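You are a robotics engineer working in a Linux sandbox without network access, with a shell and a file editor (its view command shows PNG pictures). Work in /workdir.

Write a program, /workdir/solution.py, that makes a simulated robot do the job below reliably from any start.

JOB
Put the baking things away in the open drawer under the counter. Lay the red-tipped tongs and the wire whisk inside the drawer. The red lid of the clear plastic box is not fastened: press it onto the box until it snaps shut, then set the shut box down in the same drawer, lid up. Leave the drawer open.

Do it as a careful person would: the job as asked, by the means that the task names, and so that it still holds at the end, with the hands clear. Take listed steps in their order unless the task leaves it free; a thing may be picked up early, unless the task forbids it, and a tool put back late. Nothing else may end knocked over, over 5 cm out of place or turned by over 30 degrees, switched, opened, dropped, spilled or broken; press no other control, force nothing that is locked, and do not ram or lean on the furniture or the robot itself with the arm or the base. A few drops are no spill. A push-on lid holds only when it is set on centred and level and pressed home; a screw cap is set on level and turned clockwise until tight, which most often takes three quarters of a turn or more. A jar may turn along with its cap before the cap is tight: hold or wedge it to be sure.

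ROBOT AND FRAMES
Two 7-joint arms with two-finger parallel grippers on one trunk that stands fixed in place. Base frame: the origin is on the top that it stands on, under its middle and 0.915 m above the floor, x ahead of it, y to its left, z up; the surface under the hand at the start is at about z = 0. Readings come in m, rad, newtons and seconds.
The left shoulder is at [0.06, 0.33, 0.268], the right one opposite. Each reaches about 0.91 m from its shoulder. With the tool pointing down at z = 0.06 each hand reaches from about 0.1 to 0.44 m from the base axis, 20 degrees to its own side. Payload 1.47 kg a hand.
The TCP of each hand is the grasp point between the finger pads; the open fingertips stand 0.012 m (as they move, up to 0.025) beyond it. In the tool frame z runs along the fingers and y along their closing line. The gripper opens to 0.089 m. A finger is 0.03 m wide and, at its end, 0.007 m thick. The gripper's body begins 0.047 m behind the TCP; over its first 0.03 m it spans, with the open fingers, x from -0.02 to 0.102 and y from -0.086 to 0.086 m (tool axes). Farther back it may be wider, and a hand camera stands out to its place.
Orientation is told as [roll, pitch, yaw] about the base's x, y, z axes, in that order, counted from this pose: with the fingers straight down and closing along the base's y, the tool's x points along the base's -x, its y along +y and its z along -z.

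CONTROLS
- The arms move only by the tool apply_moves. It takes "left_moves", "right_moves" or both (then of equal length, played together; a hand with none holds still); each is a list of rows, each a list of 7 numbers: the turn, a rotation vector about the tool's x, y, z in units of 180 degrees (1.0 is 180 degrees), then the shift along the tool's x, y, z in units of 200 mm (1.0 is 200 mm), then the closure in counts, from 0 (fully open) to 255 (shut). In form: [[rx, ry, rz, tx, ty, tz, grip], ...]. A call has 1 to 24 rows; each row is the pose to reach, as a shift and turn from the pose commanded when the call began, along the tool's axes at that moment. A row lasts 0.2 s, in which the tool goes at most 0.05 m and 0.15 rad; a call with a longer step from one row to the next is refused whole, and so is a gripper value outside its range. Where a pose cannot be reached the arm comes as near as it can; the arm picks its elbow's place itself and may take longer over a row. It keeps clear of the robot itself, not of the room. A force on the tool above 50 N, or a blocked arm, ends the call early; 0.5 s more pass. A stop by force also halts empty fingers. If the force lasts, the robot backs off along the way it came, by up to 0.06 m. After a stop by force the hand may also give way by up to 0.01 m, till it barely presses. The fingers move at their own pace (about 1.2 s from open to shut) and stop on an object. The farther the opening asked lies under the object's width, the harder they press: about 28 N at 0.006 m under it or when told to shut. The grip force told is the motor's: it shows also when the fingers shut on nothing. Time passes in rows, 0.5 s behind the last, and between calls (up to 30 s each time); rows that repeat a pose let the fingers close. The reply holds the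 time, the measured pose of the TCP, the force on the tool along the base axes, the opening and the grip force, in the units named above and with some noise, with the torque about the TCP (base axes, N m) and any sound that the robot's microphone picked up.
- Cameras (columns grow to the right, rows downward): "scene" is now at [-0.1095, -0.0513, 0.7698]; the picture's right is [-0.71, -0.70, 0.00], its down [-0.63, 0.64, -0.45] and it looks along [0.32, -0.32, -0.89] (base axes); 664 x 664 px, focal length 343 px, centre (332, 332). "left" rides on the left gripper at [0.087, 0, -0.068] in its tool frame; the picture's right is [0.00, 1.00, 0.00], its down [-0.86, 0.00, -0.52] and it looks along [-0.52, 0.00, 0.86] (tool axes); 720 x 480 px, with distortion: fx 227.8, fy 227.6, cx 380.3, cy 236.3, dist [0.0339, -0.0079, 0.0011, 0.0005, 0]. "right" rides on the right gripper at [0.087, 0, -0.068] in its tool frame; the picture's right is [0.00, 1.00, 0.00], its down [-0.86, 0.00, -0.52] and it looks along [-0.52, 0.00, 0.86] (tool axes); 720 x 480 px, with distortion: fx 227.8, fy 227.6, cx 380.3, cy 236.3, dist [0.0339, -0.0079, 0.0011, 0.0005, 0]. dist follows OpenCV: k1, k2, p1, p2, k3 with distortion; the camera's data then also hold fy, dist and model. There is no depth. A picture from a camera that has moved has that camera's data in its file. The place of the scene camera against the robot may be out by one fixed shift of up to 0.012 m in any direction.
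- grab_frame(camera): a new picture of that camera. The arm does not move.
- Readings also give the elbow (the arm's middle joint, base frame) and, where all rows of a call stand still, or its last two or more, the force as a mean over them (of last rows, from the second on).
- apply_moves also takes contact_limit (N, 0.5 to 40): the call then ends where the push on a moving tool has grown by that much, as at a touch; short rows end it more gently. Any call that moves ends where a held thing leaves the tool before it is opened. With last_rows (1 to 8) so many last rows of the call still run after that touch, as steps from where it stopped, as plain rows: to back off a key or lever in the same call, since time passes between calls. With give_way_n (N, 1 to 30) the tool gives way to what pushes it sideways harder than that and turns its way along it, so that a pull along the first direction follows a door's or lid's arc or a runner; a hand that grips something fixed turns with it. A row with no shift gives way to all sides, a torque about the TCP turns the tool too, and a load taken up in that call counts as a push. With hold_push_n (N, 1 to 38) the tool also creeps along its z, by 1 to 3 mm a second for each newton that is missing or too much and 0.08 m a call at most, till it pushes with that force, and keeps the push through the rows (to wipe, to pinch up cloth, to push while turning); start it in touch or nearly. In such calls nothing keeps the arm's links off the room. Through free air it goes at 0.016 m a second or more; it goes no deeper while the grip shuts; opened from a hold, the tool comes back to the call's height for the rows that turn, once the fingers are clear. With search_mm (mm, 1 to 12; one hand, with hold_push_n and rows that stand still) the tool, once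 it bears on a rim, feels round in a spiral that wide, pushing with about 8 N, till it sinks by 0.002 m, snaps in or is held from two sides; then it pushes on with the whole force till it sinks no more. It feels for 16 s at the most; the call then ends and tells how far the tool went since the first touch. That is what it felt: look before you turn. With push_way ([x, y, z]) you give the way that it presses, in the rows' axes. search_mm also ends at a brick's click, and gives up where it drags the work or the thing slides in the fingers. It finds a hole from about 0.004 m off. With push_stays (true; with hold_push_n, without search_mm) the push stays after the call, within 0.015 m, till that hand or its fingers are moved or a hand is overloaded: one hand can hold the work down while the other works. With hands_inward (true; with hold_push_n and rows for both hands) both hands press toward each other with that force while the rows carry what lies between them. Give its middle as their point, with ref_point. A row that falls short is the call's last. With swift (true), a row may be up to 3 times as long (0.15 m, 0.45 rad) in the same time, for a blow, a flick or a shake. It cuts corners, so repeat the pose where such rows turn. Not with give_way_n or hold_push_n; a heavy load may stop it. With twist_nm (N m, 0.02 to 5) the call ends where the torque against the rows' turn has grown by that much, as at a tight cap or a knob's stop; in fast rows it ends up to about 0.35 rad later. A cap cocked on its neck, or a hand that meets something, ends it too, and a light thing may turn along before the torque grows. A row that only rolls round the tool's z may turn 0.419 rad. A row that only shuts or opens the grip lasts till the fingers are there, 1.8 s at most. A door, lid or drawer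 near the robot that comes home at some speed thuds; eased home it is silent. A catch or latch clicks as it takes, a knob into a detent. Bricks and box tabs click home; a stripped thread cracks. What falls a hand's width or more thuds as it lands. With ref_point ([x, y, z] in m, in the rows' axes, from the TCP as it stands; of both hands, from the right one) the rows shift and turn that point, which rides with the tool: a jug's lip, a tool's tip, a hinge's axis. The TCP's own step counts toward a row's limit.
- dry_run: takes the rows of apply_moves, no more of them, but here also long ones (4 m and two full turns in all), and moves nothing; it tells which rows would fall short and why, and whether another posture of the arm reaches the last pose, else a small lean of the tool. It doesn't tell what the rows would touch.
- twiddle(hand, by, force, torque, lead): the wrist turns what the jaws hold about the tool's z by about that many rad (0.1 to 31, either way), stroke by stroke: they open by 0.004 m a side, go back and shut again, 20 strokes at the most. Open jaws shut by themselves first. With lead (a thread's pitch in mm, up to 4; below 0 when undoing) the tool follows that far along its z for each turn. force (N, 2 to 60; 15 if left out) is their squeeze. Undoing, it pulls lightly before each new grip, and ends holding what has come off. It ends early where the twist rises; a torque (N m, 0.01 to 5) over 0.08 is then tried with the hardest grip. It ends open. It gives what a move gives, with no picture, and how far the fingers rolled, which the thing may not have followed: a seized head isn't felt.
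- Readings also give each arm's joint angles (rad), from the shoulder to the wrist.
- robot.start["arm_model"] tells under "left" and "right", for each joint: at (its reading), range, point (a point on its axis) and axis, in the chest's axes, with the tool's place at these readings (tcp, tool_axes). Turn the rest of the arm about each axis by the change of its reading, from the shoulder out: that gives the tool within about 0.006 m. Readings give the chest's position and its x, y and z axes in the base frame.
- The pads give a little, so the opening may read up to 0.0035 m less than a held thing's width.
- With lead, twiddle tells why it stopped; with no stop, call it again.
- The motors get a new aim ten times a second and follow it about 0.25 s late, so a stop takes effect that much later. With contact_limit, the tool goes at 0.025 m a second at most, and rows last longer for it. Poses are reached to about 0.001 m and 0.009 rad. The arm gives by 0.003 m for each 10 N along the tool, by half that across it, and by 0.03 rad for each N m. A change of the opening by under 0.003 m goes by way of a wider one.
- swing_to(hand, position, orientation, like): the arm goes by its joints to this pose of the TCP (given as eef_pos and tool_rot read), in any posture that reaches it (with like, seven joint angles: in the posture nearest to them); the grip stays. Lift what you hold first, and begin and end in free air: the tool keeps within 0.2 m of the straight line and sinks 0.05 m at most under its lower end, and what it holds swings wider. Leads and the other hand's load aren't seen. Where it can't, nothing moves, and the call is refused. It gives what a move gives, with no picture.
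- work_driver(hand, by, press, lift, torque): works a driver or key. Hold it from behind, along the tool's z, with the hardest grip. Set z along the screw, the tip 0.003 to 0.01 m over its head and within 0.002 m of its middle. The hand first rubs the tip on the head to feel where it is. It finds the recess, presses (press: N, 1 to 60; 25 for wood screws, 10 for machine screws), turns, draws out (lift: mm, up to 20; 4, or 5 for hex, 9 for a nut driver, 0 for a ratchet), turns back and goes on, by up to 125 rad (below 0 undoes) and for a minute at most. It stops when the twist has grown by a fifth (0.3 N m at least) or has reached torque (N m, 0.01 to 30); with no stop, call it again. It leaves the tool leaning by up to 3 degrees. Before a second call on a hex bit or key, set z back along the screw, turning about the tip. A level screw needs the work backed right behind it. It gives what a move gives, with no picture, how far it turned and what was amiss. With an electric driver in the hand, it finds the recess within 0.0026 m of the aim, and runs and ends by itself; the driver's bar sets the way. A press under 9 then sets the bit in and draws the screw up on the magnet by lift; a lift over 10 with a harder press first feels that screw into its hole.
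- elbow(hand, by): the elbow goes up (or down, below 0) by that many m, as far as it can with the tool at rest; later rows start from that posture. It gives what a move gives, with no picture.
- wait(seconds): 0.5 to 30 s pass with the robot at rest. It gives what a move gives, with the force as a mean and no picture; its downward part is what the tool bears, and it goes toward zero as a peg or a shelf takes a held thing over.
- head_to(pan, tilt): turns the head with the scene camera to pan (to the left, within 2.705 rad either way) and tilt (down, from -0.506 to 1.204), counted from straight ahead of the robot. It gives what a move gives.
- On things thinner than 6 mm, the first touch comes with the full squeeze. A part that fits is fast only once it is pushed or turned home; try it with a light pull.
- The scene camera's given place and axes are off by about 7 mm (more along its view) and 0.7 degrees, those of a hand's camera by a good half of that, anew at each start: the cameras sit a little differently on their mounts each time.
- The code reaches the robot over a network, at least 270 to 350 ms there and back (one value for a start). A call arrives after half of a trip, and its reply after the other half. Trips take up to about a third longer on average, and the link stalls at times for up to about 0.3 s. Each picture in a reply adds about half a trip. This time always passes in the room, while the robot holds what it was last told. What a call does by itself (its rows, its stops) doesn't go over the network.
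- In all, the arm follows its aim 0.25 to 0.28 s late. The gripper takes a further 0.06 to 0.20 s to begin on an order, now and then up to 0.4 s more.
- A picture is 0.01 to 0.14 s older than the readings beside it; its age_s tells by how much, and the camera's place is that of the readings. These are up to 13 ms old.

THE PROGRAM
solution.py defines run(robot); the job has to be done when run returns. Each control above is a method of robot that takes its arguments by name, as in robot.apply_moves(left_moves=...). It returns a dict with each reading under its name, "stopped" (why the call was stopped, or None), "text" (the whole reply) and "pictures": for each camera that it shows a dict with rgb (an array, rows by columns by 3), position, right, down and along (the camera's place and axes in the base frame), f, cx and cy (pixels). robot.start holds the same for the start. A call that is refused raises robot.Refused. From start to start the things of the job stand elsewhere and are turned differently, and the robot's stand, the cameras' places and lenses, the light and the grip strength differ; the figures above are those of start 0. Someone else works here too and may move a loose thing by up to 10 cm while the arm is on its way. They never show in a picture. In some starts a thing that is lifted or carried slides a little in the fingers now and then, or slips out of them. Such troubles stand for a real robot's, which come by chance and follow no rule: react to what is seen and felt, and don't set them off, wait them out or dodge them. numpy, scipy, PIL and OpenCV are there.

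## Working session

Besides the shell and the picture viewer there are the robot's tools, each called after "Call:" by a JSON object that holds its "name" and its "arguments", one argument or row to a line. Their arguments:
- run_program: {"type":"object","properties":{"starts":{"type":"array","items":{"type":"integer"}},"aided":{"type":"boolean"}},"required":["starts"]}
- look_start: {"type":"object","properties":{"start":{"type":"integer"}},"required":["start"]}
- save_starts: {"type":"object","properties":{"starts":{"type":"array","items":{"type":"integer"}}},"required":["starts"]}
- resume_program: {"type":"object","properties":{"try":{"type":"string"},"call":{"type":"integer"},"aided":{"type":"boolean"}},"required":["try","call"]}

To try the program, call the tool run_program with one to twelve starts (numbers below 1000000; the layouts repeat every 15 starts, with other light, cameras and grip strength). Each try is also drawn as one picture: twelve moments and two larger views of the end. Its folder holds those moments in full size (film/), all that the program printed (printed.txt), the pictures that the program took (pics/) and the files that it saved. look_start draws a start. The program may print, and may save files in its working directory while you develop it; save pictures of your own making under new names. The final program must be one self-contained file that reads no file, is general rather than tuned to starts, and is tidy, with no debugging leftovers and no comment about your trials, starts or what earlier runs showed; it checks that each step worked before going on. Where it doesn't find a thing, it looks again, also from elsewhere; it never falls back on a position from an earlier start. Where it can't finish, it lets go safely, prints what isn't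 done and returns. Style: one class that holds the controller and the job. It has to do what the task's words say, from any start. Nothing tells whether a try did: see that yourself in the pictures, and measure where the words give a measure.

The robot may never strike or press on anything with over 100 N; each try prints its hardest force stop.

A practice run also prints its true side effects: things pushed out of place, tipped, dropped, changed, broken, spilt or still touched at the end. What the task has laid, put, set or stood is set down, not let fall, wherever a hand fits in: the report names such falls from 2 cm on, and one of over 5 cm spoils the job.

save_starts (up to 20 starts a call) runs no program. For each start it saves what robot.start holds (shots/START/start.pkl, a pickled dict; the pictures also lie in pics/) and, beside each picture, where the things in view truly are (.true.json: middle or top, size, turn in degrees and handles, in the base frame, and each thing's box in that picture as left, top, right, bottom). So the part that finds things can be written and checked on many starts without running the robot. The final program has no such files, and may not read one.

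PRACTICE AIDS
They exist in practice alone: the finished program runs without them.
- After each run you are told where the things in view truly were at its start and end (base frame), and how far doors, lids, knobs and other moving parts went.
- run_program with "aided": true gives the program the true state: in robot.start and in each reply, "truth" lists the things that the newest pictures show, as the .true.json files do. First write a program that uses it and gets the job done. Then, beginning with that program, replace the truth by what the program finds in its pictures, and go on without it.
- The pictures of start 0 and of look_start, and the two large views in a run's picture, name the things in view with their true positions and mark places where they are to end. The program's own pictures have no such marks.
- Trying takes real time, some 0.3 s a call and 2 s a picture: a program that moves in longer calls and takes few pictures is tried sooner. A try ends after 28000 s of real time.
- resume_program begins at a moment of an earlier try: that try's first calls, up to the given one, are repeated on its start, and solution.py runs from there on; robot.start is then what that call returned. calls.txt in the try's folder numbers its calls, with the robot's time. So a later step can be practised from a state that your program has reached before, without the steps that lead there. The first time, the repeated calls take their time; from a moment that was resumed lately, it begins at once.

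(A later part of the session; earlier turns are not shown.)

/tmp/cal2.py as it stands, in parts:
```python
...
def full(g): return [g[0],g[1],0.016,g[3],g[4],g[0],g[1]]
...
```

```bash
cd /workdir; cat > dev/main.py <<'EOF'
"""Lays the tongs and the whisk in the open drawer, shuts the food box and sets it beside them.

The right arm does the work and finds everything with its hand camera. A thing's pose is
(x, y, z of what it lies on, heading); the tool's pose is a 4 x 4 matrix in the base frame.
"""
from itertools import product
from types import SimpleNamespace

import cv2
import numpy as np
from scipy.ndimage import map_coordinates
from scipy.optimize import least_squares, minimize
from scipy.spatial.transform import Rotation

DEG = np.pi / 180
UP = np.array([0.0, 0.0, 1.0])
FINGERS_DOWN = np.diag([-1.0, 1.0, -1.0])
FULL_OPENING = 0.089

# Overview poses of the tool that together cover the arm's reach: x, y, z, heading, lean.
OVERVIEWS = ((0.08, -0.70, 0.40, 0, 8), (0.20, -0.70, 0.36, 180, 0), (0.55, -0.40, 0.34, 180, 0),
             (0.30, -0.05, 0.30, 180, 0), (0.35, -0.75, 0.30, 130, 0), (0.35, 0.10, 0.28, 200, 0))

# The drawer's build, with heights from the counter top.
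DRAWER_HALF_WIDTH, DRAWER_WALL = 0.2055, 0.012
FLOOR_Z, RIM_Z, FRONT_Z = -0.156, -0.078, -0.045

# The box is wider than the hand opens at its lid, so it is held from one end, below the lid.
LID_HALF_LENGTH, LID_HALF_WIDTH, LID_CORNER = 0.085, 0.049, 0.027
LID_LOW_Z, LID_TOP_Z, LID_DISH_Z = 0.052, 0.068, 0.065
BOX_GRIP_WIDTH = 0.079
BOX_HEADING = -45 * DEG


def frame(x=0.0, y=0.0, z=0.0, heading=0.0):
    c, s = np.cos(heading), np.sin(heading)
    return np.array([[c, -s, 0, x], [s, c, 0, y], [0, 0, 1, z], [0, 0, 0, 1]])


def tool_pose(position, heading, lean=0.0, sway=0.0):
    """The wrist leans towards the heading, away from the camera's side, and sways across it."""
    pose = frame(*position)
    pose[:3, :3] = Rotation.from_euler("ZXY", [heading, sway, lean]).as_matrix() @ FINGERS_DOWN
    return pose


def shifted(pose, by):
    return frame(*by) @ pose


def transform(pose, points):
    return np.asarray(points) @ pose[:3, :3].T + pose[:3, 3]


def rotation_between(a, b):
    return Rotation.from_matrix(a[:3, :3].T @ b[:3, :3]).as_rotvec()


def wrap(angle, period=2 * np.pi):
    return (angle + period / 2) % period - period / 2


def ramp(values, low, high):
    return np.clip((values - low) / (high - low), 0, 1)


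def beads(*knots):
    """A part of a thing as a row of discs (along, across, radius, height) through the knots."""
    knots = np.array(knots, float)
    along = np.linspace(knots[0, 0], knots[-1, 0], int(np.ptp(knots[:, 0]) / 0.005) + 2)
    return np.stack([np.interp(along, knots[:, 0], column) for column in knots.T], axis=1)


def tongs_arms(start, end):
    return np.vstack([beads(*[(s, side * (0.0198 + 0.105 * s), 0.005, 0.03) for s in (start, end)])
                      for side in (-1, 1)])


TONGS_RED = np.vstack([tongs_arms(-0.108, 0.029), tongs_arms(0.081, 0.129), [(-0.135, 0, 0.008, 0.03)]])
WHISK_HANDLE = beads((-0.128, 0, 0.0105, 0.025), (-0.03, 0, 0.0105, 0.03))
WHISK_WIRES = beads((-0.015, 0, 0.005, 0.03), (0.02, 0, 0.012, 0.035), (0.05, 0, 0.02, 0.045),
                    (0.09, 0, 0.027, 0.054), (0.118, 0, 0.026, 0.054))

# holds: (place along the thing, opening for it, reluctance); level: height of its outline.
TONGS = SimpleNamespace(
    name="tongs", shape=tongs_arms(-0.135, 0.129), level=0.015, sure=0.3,
    holds=((-0.025, 0.068, 0), (-0.055, 0.062, 0.6), (0.005, 0.074, 0.6), (-0.085, 0.056, 2), (0.04, 0.082, 2.5)))
WHISK = SimpleNamespace(
    name="whisk", shape=np.vstack([WHISK_HANDLE, WHISK_WIRES]), level=0.015, sure=0.2,
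    holds=((-0.055, 0.05, 0), (-0.04, 0.05, 0.4), (-0.08, 0.05, 0.5), (-0.11, 0.05, 2), (0.09, 0.08, 5)))
BOX = SimpleNamespace(name="box", shape=beads((-0.04, 0, 0.052, 0.07), (0.04, 0, 0.052, 0.07)))


class PutAway:
    """The controller of the arms and the job that it does."""

    def __init__(self, robot):
        self.robot = robot
        self.readings = dict(robot.start)
        self.sounds = []
        self.aim = self.tool
        self.closure = 0
        model, chest = robot.start["arm_model"]["right"], np.array(robot.start["chest position"])
        self.arm = SimpleNamespace(
            at=np.array(model["at"]), limits=np.array(model["range"]).T, axes=np.array(model["axis"]),
            points=model["point"] + chest, tool=frame(*(model["tcp"] + chest)))
        self.arm.tool[:3, :3] = np.array(model["tool_axes"]).T
        self.shoulder = self.arm.points[0]
        self.mount = transform(np.linalg.inv(self.tool), robot.start["pictures"]["right"]["position"])
        self.overviews = []
        self.drawer = None      # frame at the middle of the drawer's front wall, x pointing out
        self.edge = None        # x of the counter's edge in that frame
        self.poses = {}         # where each thing was last seen
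        self.lid_shut = False

    # ---------------------------------------------------------------- controller

    @property
    def tool(self):
        pose = frame(*self.readings["right_eef_pos"])
        pose[:3, :3] = Rotation.from_euler("xyz", self.readings["right_tool_rot"]).as_matrix() @ FINGERS_DOWN
        return pose

    @property
    def opening(self):
        return self.readings["right_grip_width"]

    @property
    def joints(self):
        return np.array(self.readings["right_joint angles"])

    def call(self, control, **arguments):
        reply = getattr(self.robot, control)(**arguments)
        self.readings.update(reply)
        self.sounds += [line for line in reply["text"].splitlines() if line.startswith("heard")]
        return reply

    def rows(self, path):
        back = np.linalg.inv(self.aim)
        return [[*map(float, rotation_between(self.aim, pose) / np.pi),
                 *map(float, (back @ pose)[:3, 3] / 0.2), self.closure] for pose in path]

    def follow(self, path, **options):
        """Moves the right hand through the poses. Returns why it ended early, or None."""
        for first in range(0, len(path), 20):
            part = path[first:first + 20]
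            stopped = self.call("apply_moves", right_moves=self.rows(part), **options)["stopped"]
            here = self.tool
            off = np.linalg.norm(here[:3, 3] - part[-1][:3, 3]) > 0.008
            off |= np.linalg.norm(rotation_between(here, part[-1])) > 0.05
            if stopped or off or "hold_push_n" in options:
                nearest = min(part, key=lambda pose: np.linalg.norm(rotation_between(here, pose)))
                if np.linalg.norm(rotation_between(here, nearest)) < 0.02:
                    here[:3, :3] = nearest[:3, :3]
                self.aim = here
            else:
                self.aim = part[-1]
            if stopped or off:
                return stopped or "fell short"
        return None

    @staticmethod
    def line(start, end, step=0.04):
        turn, shift = rotation_between(start, end), end[:3, 3] - start[:3, 3]
        count = int(max(np.linalg.norm(shift) / step, np.linalg.norm(turn) / 0.13)) + 1
        path = []
        for share in np.arange(1, count + 1) / count:
            pose = shifted(start, share * shift)
            pose[:3, :3] = start[:3, :3] @ Rotation.from_rotvec(share * turn).as_matrix()
            path.append(pose)
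        return path

    @staticmethod
    def carry_path(waypoints, hold, step=0.025):
        """The tool's poses that take a thing, held at hold, through its waypoints."""
        path = []
        for a, b in zip(waypoints, waypoints[1:]):
            turn = abs(b[3] - a[3])
            way = np.linalg.norm(b[:3] - a[:3]) + turn * np.linalg.norm(hold[:2, 3])
            count = int(max(way / step, turn / 0.11)) + 1
            path += [frame(*(a + (b - a) * k / count)) @ hold for k in range(1, count + 1)]
        return path

    def move(self, pose, step=0.04, **options):
        return self.follow(self.line(self.aim, pose, step), **options)

    def feel(self, pose, force):
        """Goes slowly towards the pose and stops at a touch."""
        return self.move(pose, step=0.01, contact_limit=force)

    def set_opening(self, width):
        self.closure = int(np.clip(round(255 * (1 - width / FULL_OPENING)), 0, 255))
        self.follow([self.aim] * 3)

    def swing(self, pose):
        """Takes the empty hand to a pose in free air, with the elbow up."""
        self.rise()
        bearing = self.bearing(pose[:3, 3])
        roll = wrap(bearing - np.arctan2(pose[1, 0], pose[0, 0]))
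        like = self.solve(pose, np.array([bearing, 0, 0, 2.0, 0, 1.2, roll]), steps=60)[0]
        angles = Rotation.from_matrix(pose[:3, :3] @ FINGERS_DOWN).as_euler("xyz")
        try:
            stopped = self.call("swing_to", hand="right", position=pose[:3, 3].tolist(),
                                orientation=angles.tolist(), like=like.tolist())["stopped"]
        except self.robot.Refused:
            return False
        self.aim = self.tool if stopped else pose
        return not stopped

    def rise(self):
        """Brings the hand up into free air, away from the arm's own base."""
        height = self.aim[2, 3]
        if height < -0.01:
            self.move(shifted(self.aim, UP * (0.03 - height)))
        if height < 0.15:
            out = self.aim[:3, 3] - self.shoulder
            out[2] = 0
            out *= max(0.27 / np.linalg.norm(out) - 1, 0)
            self.move(shifted(self.aim, out + UP * (0.16 - self.aim[2, 3])))

    def park_left_arm(self):
        position = [self.shoulder[0] + 0.38, -self.shoulder[1] + 0.05, 0.32]
        self.call("swing_to", hand="left", position=position, orientation=[0.0, 0.0, 1.0],
                  like=[-0.1, -0.2, 0.0, 2.0, 0.0, 1.3, -2.3])

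    # ---------------------------------------------------------------- the arm and the room

    def bearing(self, point):
        return np.arctan2(point[1] - self.shoulder[1], point[0] - self.shoulder[0])

    def radius(self, points):
        return np.linalg.norm(np.asarray(points)[..., :2] - self.shoulder[:2], axis=-1)

    def forward(self, joints):
        """The tool's pose, and a point on each joint's axis with its direction."""
        turns = Rotation.from_rotvec(self.arm.axes * (joints - self.arm.at)[:, None]).as_matrix()
        pose, link, points, axes = np.eye(4), np.eye(4), [], []
        for turn, point, axis in zip(turns, self.arm.points, self.arm.axes):
            points.append(transform(pose, point))
            axes.append(pose[:3, :3] @ axis)
            link[:3, :3], link[:3, 3] = turn, point - turn @ point
            pose = pose @ link
        return pose @ self.arm.tool, np.array(points), np.array(axes)

    def solve(self, pose, joints, steps=6):
        """Joint angles near the given ones for the pose, whether they reach it, and the joints' places."""
        for _ in range(steps):
            tool, points, axes = self.forward(joints)
            error = np.r_[pose[:3, 3] - tool[:3, 3], 0.3 * tool[:3, :3] @ rotation_between(tool, pose)]
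            if np.linalg.norm(error) < 0.002:
                return joints, True, points
            jacobian = np.r_[np.cross(axes, tool[:3, 3] - points).T, 0.3 * axes.T]
            change = jacobian.T @ np.linalg.solve(jacobian @ jacobian.T + 1e-4 * np.eye(6), error)
            change /= max(1, np.abs(change).max() / 0.3)
            joints = np.clip(joints + change, self.arm.limits[0] + 0.04, self.arm.limits[1] - 0.04)
        return joints, False, points

    def trace(self, path, joints):
        """The joint angles after the path; None if it is out of reach or takes the arm too near the room."""
        for pose in path:
            joints, reached, points = self.solve(pose, joints)
            elbow, wrist = points[3], points[5]
            under_cupboards = self.behind_edge(np.array([elbow, wrist])).max() > 0.42
            if not reached or under_cupboards or wrist[2] - 0.065 < self.ground(wrist[None], 0.06)[0]:
                return None
        return joints

    def reachable(self, path):
        """Asks the robot itself, which also knows its own body."""
        picks = np.unique(np.linspace(0, len(path) - 1, 24).round().astype(int))
        try:
            reply = self.robot.dry_run(right_moves=self.rows([path[i] for i in picks]))
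        except self.robot.Refused:
            return False
        return "fall short" not in reply["text"]

    @staticmethod
    def finger_reach(opening):
        """How far the fingertips stand beyond the TCP."""
        return np.sqrt(0.055 ** 2 - (opening / 2 - 0.009) ** 2) - 0.030

    def hand_parts(self, opening):
        """Points on the hand in the tool's frame: two fingers, two knuckles, then the rest."""
        half, tip = opening / 2, self.finger_reach(opening)

        def block(xs, ys, zs):
            return np.array(list(product(xs, ys, zs)))

        fingers = [block((-0.015, 0.015), (s * half, s * (half + 0.009)), (tip, tip - 0.02, tip - 0.04)) for s in (-1, 1)]
        knuckles = [block((-0.018, 0.018), (s * (half + 0.004), s * (half + 0.042)), (tip - 0.045, tip - 0.07)) for s in (-1, 1)]
        palm = block((-0.02, 0.02), (-0.05, 0, 0.05), (-0.047, -0.1))
        wrist = [(0.04 * np.cos(a), 0.045 * np.sin(a), z)
                 for a in np.arange(8) * np.pi / 4 for z in (-0.09, -0.14, -0.19, -0.24, -0.28)]
        camera = block((0.06, 0.102), (-0.018, 0.018), (-0.055, -0.09))
        return fingers + knuckles + [np.vstack([palm, wrist, camera])]

    def in_drawer_frame(self, points):
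        return transform(np.linalg.inv(self.drawer), points)

    def behind_edge(self, points):
        return self.edge - self.in_drawer_frame(points)[..., 0]

    def room_in_drawer(self, points):
        """Distance of the points from the drawer's walls and from the counter's edge above it."""
        out, across = np.moveaxis(self.in_drawer_frame(points)[..., :2], -1, 0)
        return np.minimum(np.minimum(-out, out - self.edge), DRAWER_HALF_WIDTH - np.abs(across))

    def ground(self, points, margin):
        """The height of the furniture within the margin around each point."""
        height = np.where(self.in_drawer_frame(points)[..., 0] > -margin, FRONT_Z, RIM_Z)
        height = np.where(self.room_in_drawer(points) > margin, FLOOR_Z, height)
        return np.where(self.behind_edge(points) > -margin, 0.0, height)

    @staticmethod
    def outline(thing, pose, every=3):
        """The thing's discs in the base frame: centres at its top, and radii."""
        shape = np.vstack([thing.shape[::every], thing.shape[-1:]])
        return transform(frame(*pose), shape[:, [0, 1, 3]]), shape[:, 2]

    def others(self, thing):
        return [self.outline(other, self.poses[other.name]) for other in (TONGS, WHISK, BOX)
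                if other is not thing and other.name in self.poses]

    def hand_gap(self, pose, opening, thing):
        """The least sideways gap of the hand from the furniture, the arm's base and the other things."""
        points = transform(pose, np.vstack(self.hand_parts(opening)))
        gap = self.radius(points).min() - 0.062
        for margin in (0.02, 0.015, 0.01, 0.005, 0.0):
            if (points[:, 2] < self.ground(points, margin)).any():
                gap = min(gap, margin - 0.005)
        for tops, radii in self.others(thing):
            apart = np.linalg.norm(points[:, None, :2] - tops[:, :2], axis=2) - radii
            gap = min(gap, np.maximum(apart, points[:, None, 2] - tops[:, 2]).min())
        return gap

    def clutter(self, points):
        """The share of the points over the counter that no picture shows to be in free air."""
        unsure = (self.behind_edge(points) > 0.05) & (points[:, 2] < 0.25) & (self.radius(points) > 0.2)
        things = np.vstack([tops for tops, _ in self.others(None)])
        for view in self.overviews:
            eye = self.eye(view)
            behind = eye + (points - eye) * (eye[2] / np.maximum(eye[2] - points[:, 2], 0.01))[:, None]
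            known = np.linalg.norm(behind[:, None, :2] - things[:, :2], axis=2).min(axis=1) < 0.06
            bare = self.sample(view.bare, self.project(view, points)) > 0.9
            unsure &= ~(bare | known | (self.behind_edge(behind) < 0.02))
        return unsure.mean()

    # ---------------------------------------------------------------- pictures

    def picture(self):
        shot = self.call("grab_frame", camera="right")["pictures"]["right"]
        view = SimpleNamespace(
            rgb=shot["rgb"].astype(np.float32), tool=self.tool, opening=self.opening,
            axes=np.array([shot["right"], shot["down"], shot["along"]]).T, dist=np.array(shot["dist"]),
            focal=np.array([shot["f"], shot["fy"]]), centre=np.array([shot["cx"], shot["cy"]]))
        red, green, blue = np.moveaxis(cv2.GaussianBlur(view.rgb, (0, 0), 0.7), 2, 0)
        total = red + green + blue + 30
        view.red = ramp(np.minimum(red - 2 * green + blue, red - blue) / total, 0.12, 0.22)
        view.pale = 1 - ramp(np.abs(red - blue) / (red + blue + 20), 0.24, 0.36)
        view.clear = self.unhidden(view)
        light = total / np.median(total[(view.pale > 0.5) & (view.clear > 0)])
        view.black = 1 - ramp(light, 0.36, 0.5)
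        tint = (red - blue) / total
        like_counter = np.abs(tint - np.median(tint[(view.pale > 0.5) & (view.clear > 0)])) < 0.05
        view.bare = cv2.erode((like_counter & (light > 0.5)) * view.clear, np.ones((5, 5)))
        return view

    def unhidden(self, view):
        """1 where the hand itself does not hide the room."""
        clear = np.ones(view.rgb.shape[:2], np.float32)
        parts = self.hand_parts(view.opening)
        for side in (0, 1):
            for points in (parts[side], np.vstack([parts[side][2::3], parts[side + 2]])):
                pixels = self.project(view, transform(view.tool, points))
                cv2.fillConvexPoly(clear, cv2.convexHull(pixels.astype(np.int32)), 0)
        clear[int(self.project(view, transform(view.tool, [0.026, 0, -0.047]))[1]):] = 0
        return cv2.erode(clear, np.ones((15, 15)))

    def eye(self, view):
        return transform(view.tool, self.mount)

    def project(self, view, points):
        seen = (points - self.eye(view)) @ view.axes
        flat = seen[..., :2] / np.maximum(seen[..., 2:], 1e-3)
        square = np.minimum((flat ** 2).sum(axis=-1, keepdims=True), 4.5)
        k1, k2, p1, p2, k3 = view.dist
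        skew = np.array([p2, p1])
        flat = flat * (1 + square * (k1 + square * (k2 + square * k3)) + 2 * (flat @ skew)[..., None]) + square * skew
        return np.clip(flat * view.focal + view.centre, -2000, 2000)

    @staticmethod
    def sample(image, pixels):
        return map_coordinates(image, [pixels[..., 1], pixels[..., 0]], order=1)

    def flatten(self, view, centre, reach, cell):
        """A level square of the room: its points, and a function that lays an image's values on it."""
        steps = np.arange(-int(reach / cell), int(reach / cell) + 1) * cell
        x, y = np.meshgrid(steps, steps)
        points = np.stack([x, y, 0 * x], axis=-1) + centre
        pixels = self.project(view, points).astype(np.float32)
        return points, lambda image: cv2.remap(image, pixels, None, cv2.INTER_LINEAR)

    def calibrate_camera(self, views):
        """Corrects the camera's place on the hand from the outline of the open fingers."""
        strokes = (((-0.013, 0, -0.0215), (-0.013, 0, 0.0085)), ((-0.011, 0, 0.0103), (0.011, 0, 0.0109)),
                   ((0.0135, 0.003, 0.0119), (0.0135, 0.007, 0.0119)), ((0.0135, 0.008, 0.01), (0.0135, 0.008, -0.0015)))
        edges = []
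        for view, side, (start, end) in product(views, (-1, 1), strokes):
            points = (np.linspace(start, end, 10) + [0, view.opening / 2, 0]) * [1, side, 1]
            first, last = self.project(view, transform(view.tool, points[[0, -1]]))
            along = (last - first) * side / np.linalg.norm(last - first)
            light = np.sqrt(np.minimum(view.rgb.max(axis=2) / np.percentile(view.rgb, 85), 1))
            edges.append((view, cv2.GaussianBlur(light, (0, 0), 0.8), points, np.array([along[1], -along[0]])))

        def contrast(errors, span):
            total = 0
            for view, light, points, outward in edges:
                pixels = self.project(view, transform(view.tool, points - errors[:, None]))
                total += (self.sample(light, pixels + span * outward) - self.sample(light, pixels - span * outward)).mean(axis=1)
            return total

        grid = np.array(list(product(np.arange(-0.018, 0.019, 0.002), repeat=3)))
        error = grid[contrast(grid, 4).argmax()]
        for span in (3, 1.2):
            simplex = error + np.vstack([np.zeros(3), 0.001 * np.eye(3)])
            error = minimize(lambda e: -contrast(e[None], span)[0], error, method="Nelder-Mead",
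                             options={"initial_simplex": simplex}).x
        self.mount = self.mount + error
        for view in views:
            view.clear = self.unhidden(view)

    def find_drawer(self, view, centre, reach, cell):
        """The frame of the drawer's front wall and a score, from its pale rim against the wooden floor."""
        points, lay = self.flatten(view, np.array([*centre[:2], RIM_Z]), reach + 0.4, cell)
        wood = lay((1 - view.pale) * view.clear)
        pale = lay(view.pale * view.clear * (1 - view.black))
        steps = np.arange(-int(0.38 / cell), int(0.38 / cell) + 1) * cell
        x, y = np.meshgrid(steps, steps)
        best = (None, -1)
        for heading in np.arange(-8, 8.1, 1) * DEG:
            out, across = x * np.cos(heading) + y * np.sin(heading), y * np.cos(heading) - x * np.sin(heading)
            beyond = np.maximum(out, np.abs(across) - DRAWER_HALF_WIDTH) - DRAWER_WALL
            score = 0
            for image, side in ((wood, 1), (pale, -1)):
                band = ramp(side * beyond, -cell / 2, cell / 2) * (side * beyond < 0.02) * (out > -0.3)
                score = score + cv2.filter2D(image, -1, band / band.sum(), borderType=cv2.BORDER_CONSTANT) / 2
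            at = np.unravel_index(score.argmax(), score.shape)
            if score[at] > best[1]:
                best = (frame(*points[at][:2], 0, heading), score[at])
        return best

    def find_edge(self, view):
        """Where the pale counter ends over the floor, as x in the drawer's frame, and a score."""
        out = np.arange(-0.7, -0.15, 0.001)
        points = np.stack(np.meshgrid(out, np.arange(-0.55, 0.3, 0.01), 0.0, indexing="ij"), axis=-1)[:, :, 0]
        pixels = self.project(view, transform(self.drawer, points))
        pale, wood = (self.sample(image * view.clear, pixels) for image in (view.pale, 1 - view.pale))
        step = np.maximum((pale - wood)[:-8] - (pale - wood)[8:], 0).mean(axis=1) / 2
        return out[step.argmax() + 4], step.max()

    @staticmethod
    def stencil(shape, near, far, cell):
        """Weights for the mean over the band that lies near to far outside a thing's discs."""
        steps = np.arange(-int(0.19 / cell), int(0.19 / cell) + 1) * cell
        x, y = np.meshgrid(steps, steps)
        apart = np.min([np.hypot(x - s, y - v) - radius for s, v, radius, _ in shape], axis=0)
        band = ramp(apart, near - cell / 2, near + cell / 2) * (1 - ramp(apart, far - cell / 2, far + cell / 2))
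        return (band / band.sum()).astype(np.float32)

    def match(self, view, thing, centre, reach, cell, headings):
        """The best pose of a utensil that lies at the centre's height within reach of it, and its score."""
        fine = 0.001 if cell < 0.003 else cell / 3
        points, lay = self.flatten(view, centre + UP * thing.level, reach + 0.19, fine)
        clear = lay(view.clear) > 0.99
        every = round(cell / fine)

        def coarse(image):
            return cv2.blur((image * clear).astype(np.float32), (every, every))[::every, ::every]

        points = points[::every, ::every]
        allowed = np.abs(points - centre)[..., :2].max(axis=-1) <= reach
        allowed &= self.behind_edge(points) > -0.01 if centre[2] == 0 else self.room_in_drawer(points) > -0.03
        red, visible = coarse(lay(view.red)), coarse(1)
        stencils = {"around": self.stencil(thing.shape, 0.012, 0.026, cell)}
        if thing is TONGS:
            stencils["red"] = self.stencil(TONGS_RED, -1, 0, cell)
        else:
            stencils.update(handle=self.stencil(WHISK_HANDLE, -1, 0.003, cell), wires=self.stencil(WHISK_WIRES, -1, 0.002, cell))
            grey = cv2.GaussianBlur(np.log(lay(view.rgb).mean(axis=2) + 10), (0, 0), 0.001 / fine)
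            slope_y, slope_x = np.gradient(grey, fine)
            slope = np.hypot(slope_x, slope_y) + 1e-6
            strength = ramp(slope, 4, 16) * (cv2.erode(clear.astype(np.uint8), np.ones((7, 7))) > 0)
            strength *= 1 - cv2.dilate(lay(view.red), np.ones((11, 11)))
            lines_x = coarse(strength * (slope_y ** 2 - slope_x ** 2) / slope ** 2)
            lines_xy = coarse(strength * -2 * slope_x * slope_y / slope ** 2)
            busy, solid = coarse(strength), coarse(lay(view.black)) + red
        best = (None, -1)
        for heading in headings:
            middle = (len(stencils["around"]) - 1) / 2
            turn = cv2.getRotationMatrix2D((middle, middle), -heading / DEG, 1)

            def mean(image, part):
                weights = cv2.warpAffine(stencils[part], turn, stencils[part].shape)
                return cv2.filter2D(image, -1, weights, borderType=cv2.BORDER_CONSTANT)

            if thing is TONGS:
                score = mean(red, "red") / np.maximum(mean(visible, "red"), 0.7) - 2 * mean(red, "around")
            else:
                lines = lines_x * float(np.cos(2 * heading)) + lines_xy * float(np.sin(2 * heading))
                handle, wires = mean(lines, "handle"), mean(lines - solid, "wires")
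                score = np.sqrt(np.maximum(handle, 0) * np.maximum(wires, 0)) - 0.7 * mean(busy, "around")
            score = np.where(allowed, score, -1)
            at = np.unravel_index(score.argmax(), score.shape)
            if score[at] > best[1]:
                best = (np.array([*points[at][:2], centre[2], heading]), score[at])
        return best

    def refine(self, view, thing, pose):
        """Looks for a utensil close to the pose; None if it is not there."""
        pose, score = self.match(view, thing, pose[:3], 0.015, 0.002, pose[3] + np.arange(-6, 6.1, 1) * DEG)
        return pose if score > thing.sure else None

    def find_utensil(self, view, thing):
        """The utensil's pose on the counter or in the drawer, or None."""
        areas = ((self.shoulder * [1, 1, 0] + [0, -0.25, 0], 0.55),
                 (transform(self.drawer, [self.edge / 2, 0, FLOOR_Z]), 0.25))
        pose, score = max((self.match(view, thing, centre, reach, 0.005, np.arange(0, 360, 4) * DEG)
                           for centre, reach in areas), key=lambda found: found[1])
        return self.refine(view, thing, pose) if score > 0.7 * thing.sure else None

    @staticmethod
    def lid_points():
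        """Points of the lid's hull in the box's frame, with the tabs that hang from its ends."""
        angles = (np.arange(40) + 0.5) * np.pi / 20
        ring = np.stack([np.cos(angles), np.sin(angles)], axis=1)
        corners = np.sign(ring) * [LID_HALF_LENGTH - LID_CORNER, LID_HALF_WIDTH - LID_CORNER]
        rims = [np.c_[corners + ring * (LID_CORNER - inset), np.full(40, z)]
                for inset, z in ((0, LID_LOW_Z), (0, LID_TOP_Z - 0.005), (0.005, LID_TOP_Z))]
        tabs = list(product((-LID_HALF_LENGTH - 0.002, LID_HALF_LENGTH + 0.002), (-0.025, 0.025), (0.045, 0.062)))
        return np.vstack(rims + [tabs])

    def red_patches(self, view):
        """The outlines of the solid red patches in a picture, largest first."""
        mask = cv2.morphologyEx((view.red > 0.5).astype(np.uint8), cv2.MORPH_OPEN, np.ones((5, 5)))
        contours = cv2.findContours(mask, cv2.RETR_EXTERNAL, cv2.CHAIN_APPROX_NONE)[0]
        return [c[:, 0] for c in sorted(contours, key=cv2.contourArea, reverse=True)[:4] if cv2.contourArea(c) > 300]

    def fit_lid(self, view, patch, placing, guess):
        """Fits the lid's outline to a red patch. placing turns the unknowns into the box's frame.

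        Returns the unknowns and the misfit in metres.
        """
        angles = np.arange(48) * np.pi / 24
        ways = np.array([np.cos(angles), np.sin(angles)])
        extent, lid = (patch @ ways).max(axis=0) + 0.5, self.lid_points()

        def misfit(unknowns):
            return (self.project(view, transform(placing(unknowns), lid)) @ ways).max(axis=0) - extent

        fit = least_squares(misfit, guess, loss="soft_l1", x_scale="jac")
        distance = np.linalg.norm(transform(placing(fit.x), [0, 0, LID_TOP_Z]) - self.eye(view))
        return fit.x, np.abs(fit.fun).mean() * distance / view.focal[0]

    def find_box(self, view):
        """The pose of the box, lid up, on the counter or in the drawer, or None."""
        matrix = np.array([[view.focal[0], 0, view.centre[0]], [0, view.focal[1], view.centre[1]], [0, 0, 1]])
        eye, found = self.eye(view), []
        for patch, z in product(self.red_patches(view), (0.0, FLOOR_Z)):
            flat = cv2.undistortPoints(patch[:, None].astype(np.float32), matrix, view.dist)[:, 0]
            rays = np.c_[flat, np.ones(len(flat))] @ view.axes.T
            if rays[:, 2].max() > -0.1 or cv2.contourArea(patch) < 0.8 * cv2.contourArea(cv2.convexHull(patch)):
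                continue
            level = eye + rays * ((z + LID_DISH_Z - eye[2]) / rays[:, 2:])
            middle, (length, width), angle = cv2.minAreaRect(level[:, :2].astype(np.float32))
            guess = [*middle, (angle + 90 * (width > length)) * DEG]
            (x, y, heading), misfit = self.fit_lid(view, patch, lambda u: frame(u[0], u[1], z, u[2]), guess)
            point = np.array([x, y, z])
            if misfit < 0.004 and (self.behind_edge(point) > -0.01 if z == 0 else self.room_in_drawer(point) > 0):
                found.append((misfit, np.array([x, y, z, heading])))
        return min(found, key=lambda entry: entry[0])[1] if found else None

    def find(self, view, thing):
        pose = self.find_box(view) if thing is BOX else self.find_utensil(view, thing)
        if pose is not None:
            self.poses[thing.name] = pose
        return pose
EOF
cat > dev/off.py <<'EOF'
import pickle, time, sys, types
exec(open('/workdir/dev/main.py').read())
np.set_printoptions(precision=4,suppress=True,linewidth=170)
class Fake:
    Refused=Exception
    def __init__(s,start): s.start=start
    def grab_frame(s,camera): return {**s.pc['state'],'text':'','pictures':{'right':s.pc}}
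def load(job,path):
    job.robot.pc=pickle.load(open(path,'rb')); v=job.picture(); v.truth={t['name']:t for t in job.robot.pc['state'].get('truth',[])}; return v
def err(pose,t,thing):
    if pose is None: return 'None'
    a=t['yaw']*DEG; c=np.array(t['centre'][:2])
    d=frame(0,0,0,-a)[:2,:2]@(pose[:2]-c)
    if thing is TONGS: d[1]+=0.015
    return f"({d[0]*1000:.1f},{d[1]*1000:.1f},{wrap(pose[3]-a,np.pi if thing is BOX else 2*np.pi)/DEG:.1f},z{pose[2]:.2f})"
EOF
cat > /tmp/t.py <<'EOF'
exec(open('/workdir/dev/off.py').read())
for s in (0,1,4,5,6,8,10,14):
    job=PutAway(Fake(pickle.load(open(f'/workdir/shots/{s}/start.pkl','rb'))))
    d=f'/workdir/runs/006_start{s}/'
    t0=time.time()
    V=[load(job,d+n+'.pkl') for n in ('survey','survey2','drawer')]
    job.calibrate_camera(V); t1=time.time()
    T={}; [T.update(v.truth) for v in V]
    dr,sc=job.find_drawer(V[2],[0.6,-0.4],0.3,0.006)
    dr,sc=job.find_drawer(V[2],dr[:3,3],0.02,0.002); job.drawer=dr
    job.edge,es=job.find_edge(V[0]); t2=time.time()
    top=T['narrow cupboard drawer inside']['top']
    print(s,'mount',job.mount,'drawer err',dr[:2,3]-[top[0]+0.243,top[1]],round(np.arctan2(dr[1,0],dr[0,0])/DEG,1),round(sc,2),'edge',round(job.edge,4),round(es,2),f't {t1-t0:.1f} {t2-t1:.1f}')
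    for th in (TONGS,WHISK):
        out=[]
        for v in V+[load(job,d+th.name+'.pkl')]:
            t0=time.time(); p=job.find_utensil(v,th); dt=time.time()-t0
            sc=job.match(v,th,p[:3],0.004,0.002,[p[3]])[1] if p is not None else 0
            out.append(err(p,T[th.name],th)+f'{sc:.2f}')
        print('   ',th.name,*out,f'{dt:.1f}s')
    print('    box',*[err(job.find_box(v),T['lid'],BOX) for v in [V[2]]+[load(job,d+n+'.pkl') for n in ('box','box2')]])
EOF
python3 /tmp/t.py
```

```text
0 mount [ 0.0869  0.0006 -0.0718] drawer err [ 0.003 -0.002] 0.0 0.95 edge -0.404 0.43 t 0.9 0.5
    tongs None0.00 None0.00 (-172.8,-609.9,64.0,z0.00)0.52 (3.7,-1.0,0.0,z0.00)0.74 1.8s
    whisk (-627.4,315.7,-116.0,z-0.16)0.48 (-4.8,8.0,-3.0,z0.00)0.33 (-650.6,299.0,-114.0,z-0.16)0.63 (-619.9,272.5,-116.0,z-0.16)0.68 1.8s
    box None (-0.2,2.8,-0.3,z0.00) (-0.3,2.6,-0.6,z0.00)
1 mount [ 0.0893 -0.0034 -0.0688] drawer err [ 0.003 -0.004] 0.0 0.96 edge -0.406 0.45 t 0.9 0.5
    tongs None0.00 None0.00 (-7.8,-0.3,0.0,z0.00)0.61 (0.1,1.5,-1.0,z0.00)0.67 1.7s
    whisk (90.9,688.7,139.0,z-0.16)0.56 (0.9,-1.2,-4.0,z0.00)0.41 (81.4,716.2,140.0,z-0.16)0.59 (32.1,711.9,-40.0,z-0.16)0.56 1.8s
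    box None (-1.5,2.5,-1.0,z0.00) (-1.1,2.5,-0.9,z0.00)
4 mount [ 0.0925 -0.0043 -0.0673] drawer err [ 0.003 -0.002] 0.0 0.95 edge -0.409 0.53 t 0.9 0.5
    tongs (4.1,-1.5,-0.0,z0.00)0.73 (-42.2,-486.1,166.0,z0.00)0.57 (-6.9,1.5,-0.0,z0.00)0.74 (1.5,-0.4,-0.0,z0.00)0.94 1.7s
    whisk (470.7,342.8,99.0,z-0.16)0.53 (-12.1,3.9,-1.0,z0.00)0.43 (343.4,174.9,-172.0,z-0.16)0.59 (454.3,375.7,99.0,z-0.16)0.60 1.8s
    box (-5.3,0.0,1.8,z0.00) (-1.3,1.4,-0.4,z0.00) (0.5,1.8,-0.4,z0.00)
5 mount [ 0.0874 -0.0016 -0.0683] drawer err [0.005 0.002] 0.0 0.96 edge -0.41 0.58 t 0.8 0.6
    tongs (-149.6,-72.4,0.0,z-0.16)0.60 (-1.5,-0.9,0.0,z0.00)0.87 (-110.1,-378.8,63.0,z0.00)0.49 (1.0,0.6,0.0,z0.00)0.92 1.7s
    whisk (-6.6,-8.1,1.0,z0.00)0.54 (-0.8,3.7,-2.0,z0.00)0.54 (-18.6,618.5,146.0,z-0.16)0.53 (-49.6,610.9,144.0,z-0.16)0.53 1.8s
    box (4.7,1.6,3.1,z0.00) (0.5,1.9,-0.4,z0.00) (0.3,2.1,-0.3,z0.00)
6 mount [ 0.083   0.0021 -0.0712] drawer err [0.003 0.002] 0.0 0.95 edge -0.409 0.51 t 0.9 0.5
    tongs (4.0,-0.8,0.0,z0.00)0.47 (3.8,0.6,0.0,z0.00)0.83 (5.4,-0.6,0.0,z0.00)0.73 (3.8,0.6,0.0,z0.00)0.74 1.7s
    whisk (-384.9,-486.8,-72.0,z-0.16)0.48 (5.5,-9.5,3.0,z0.00)0.45 (-288.1,-315.5,17.0,z-0.16)0.56 (-372.3,-535.3,-72.0,z-0.16)0.60 1.8sTraceback (most recent call last):
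  File "/tmp/t.py", line 21, in <module>
    print('    box',*[err(job.find_box(v),T['lid'],BOX) for v in [V[2]]+[load(job,d+n+'.pkl') for n in ('box','box2')]])
                                          ~^^^^^^^
KeyError: 'lid'
```

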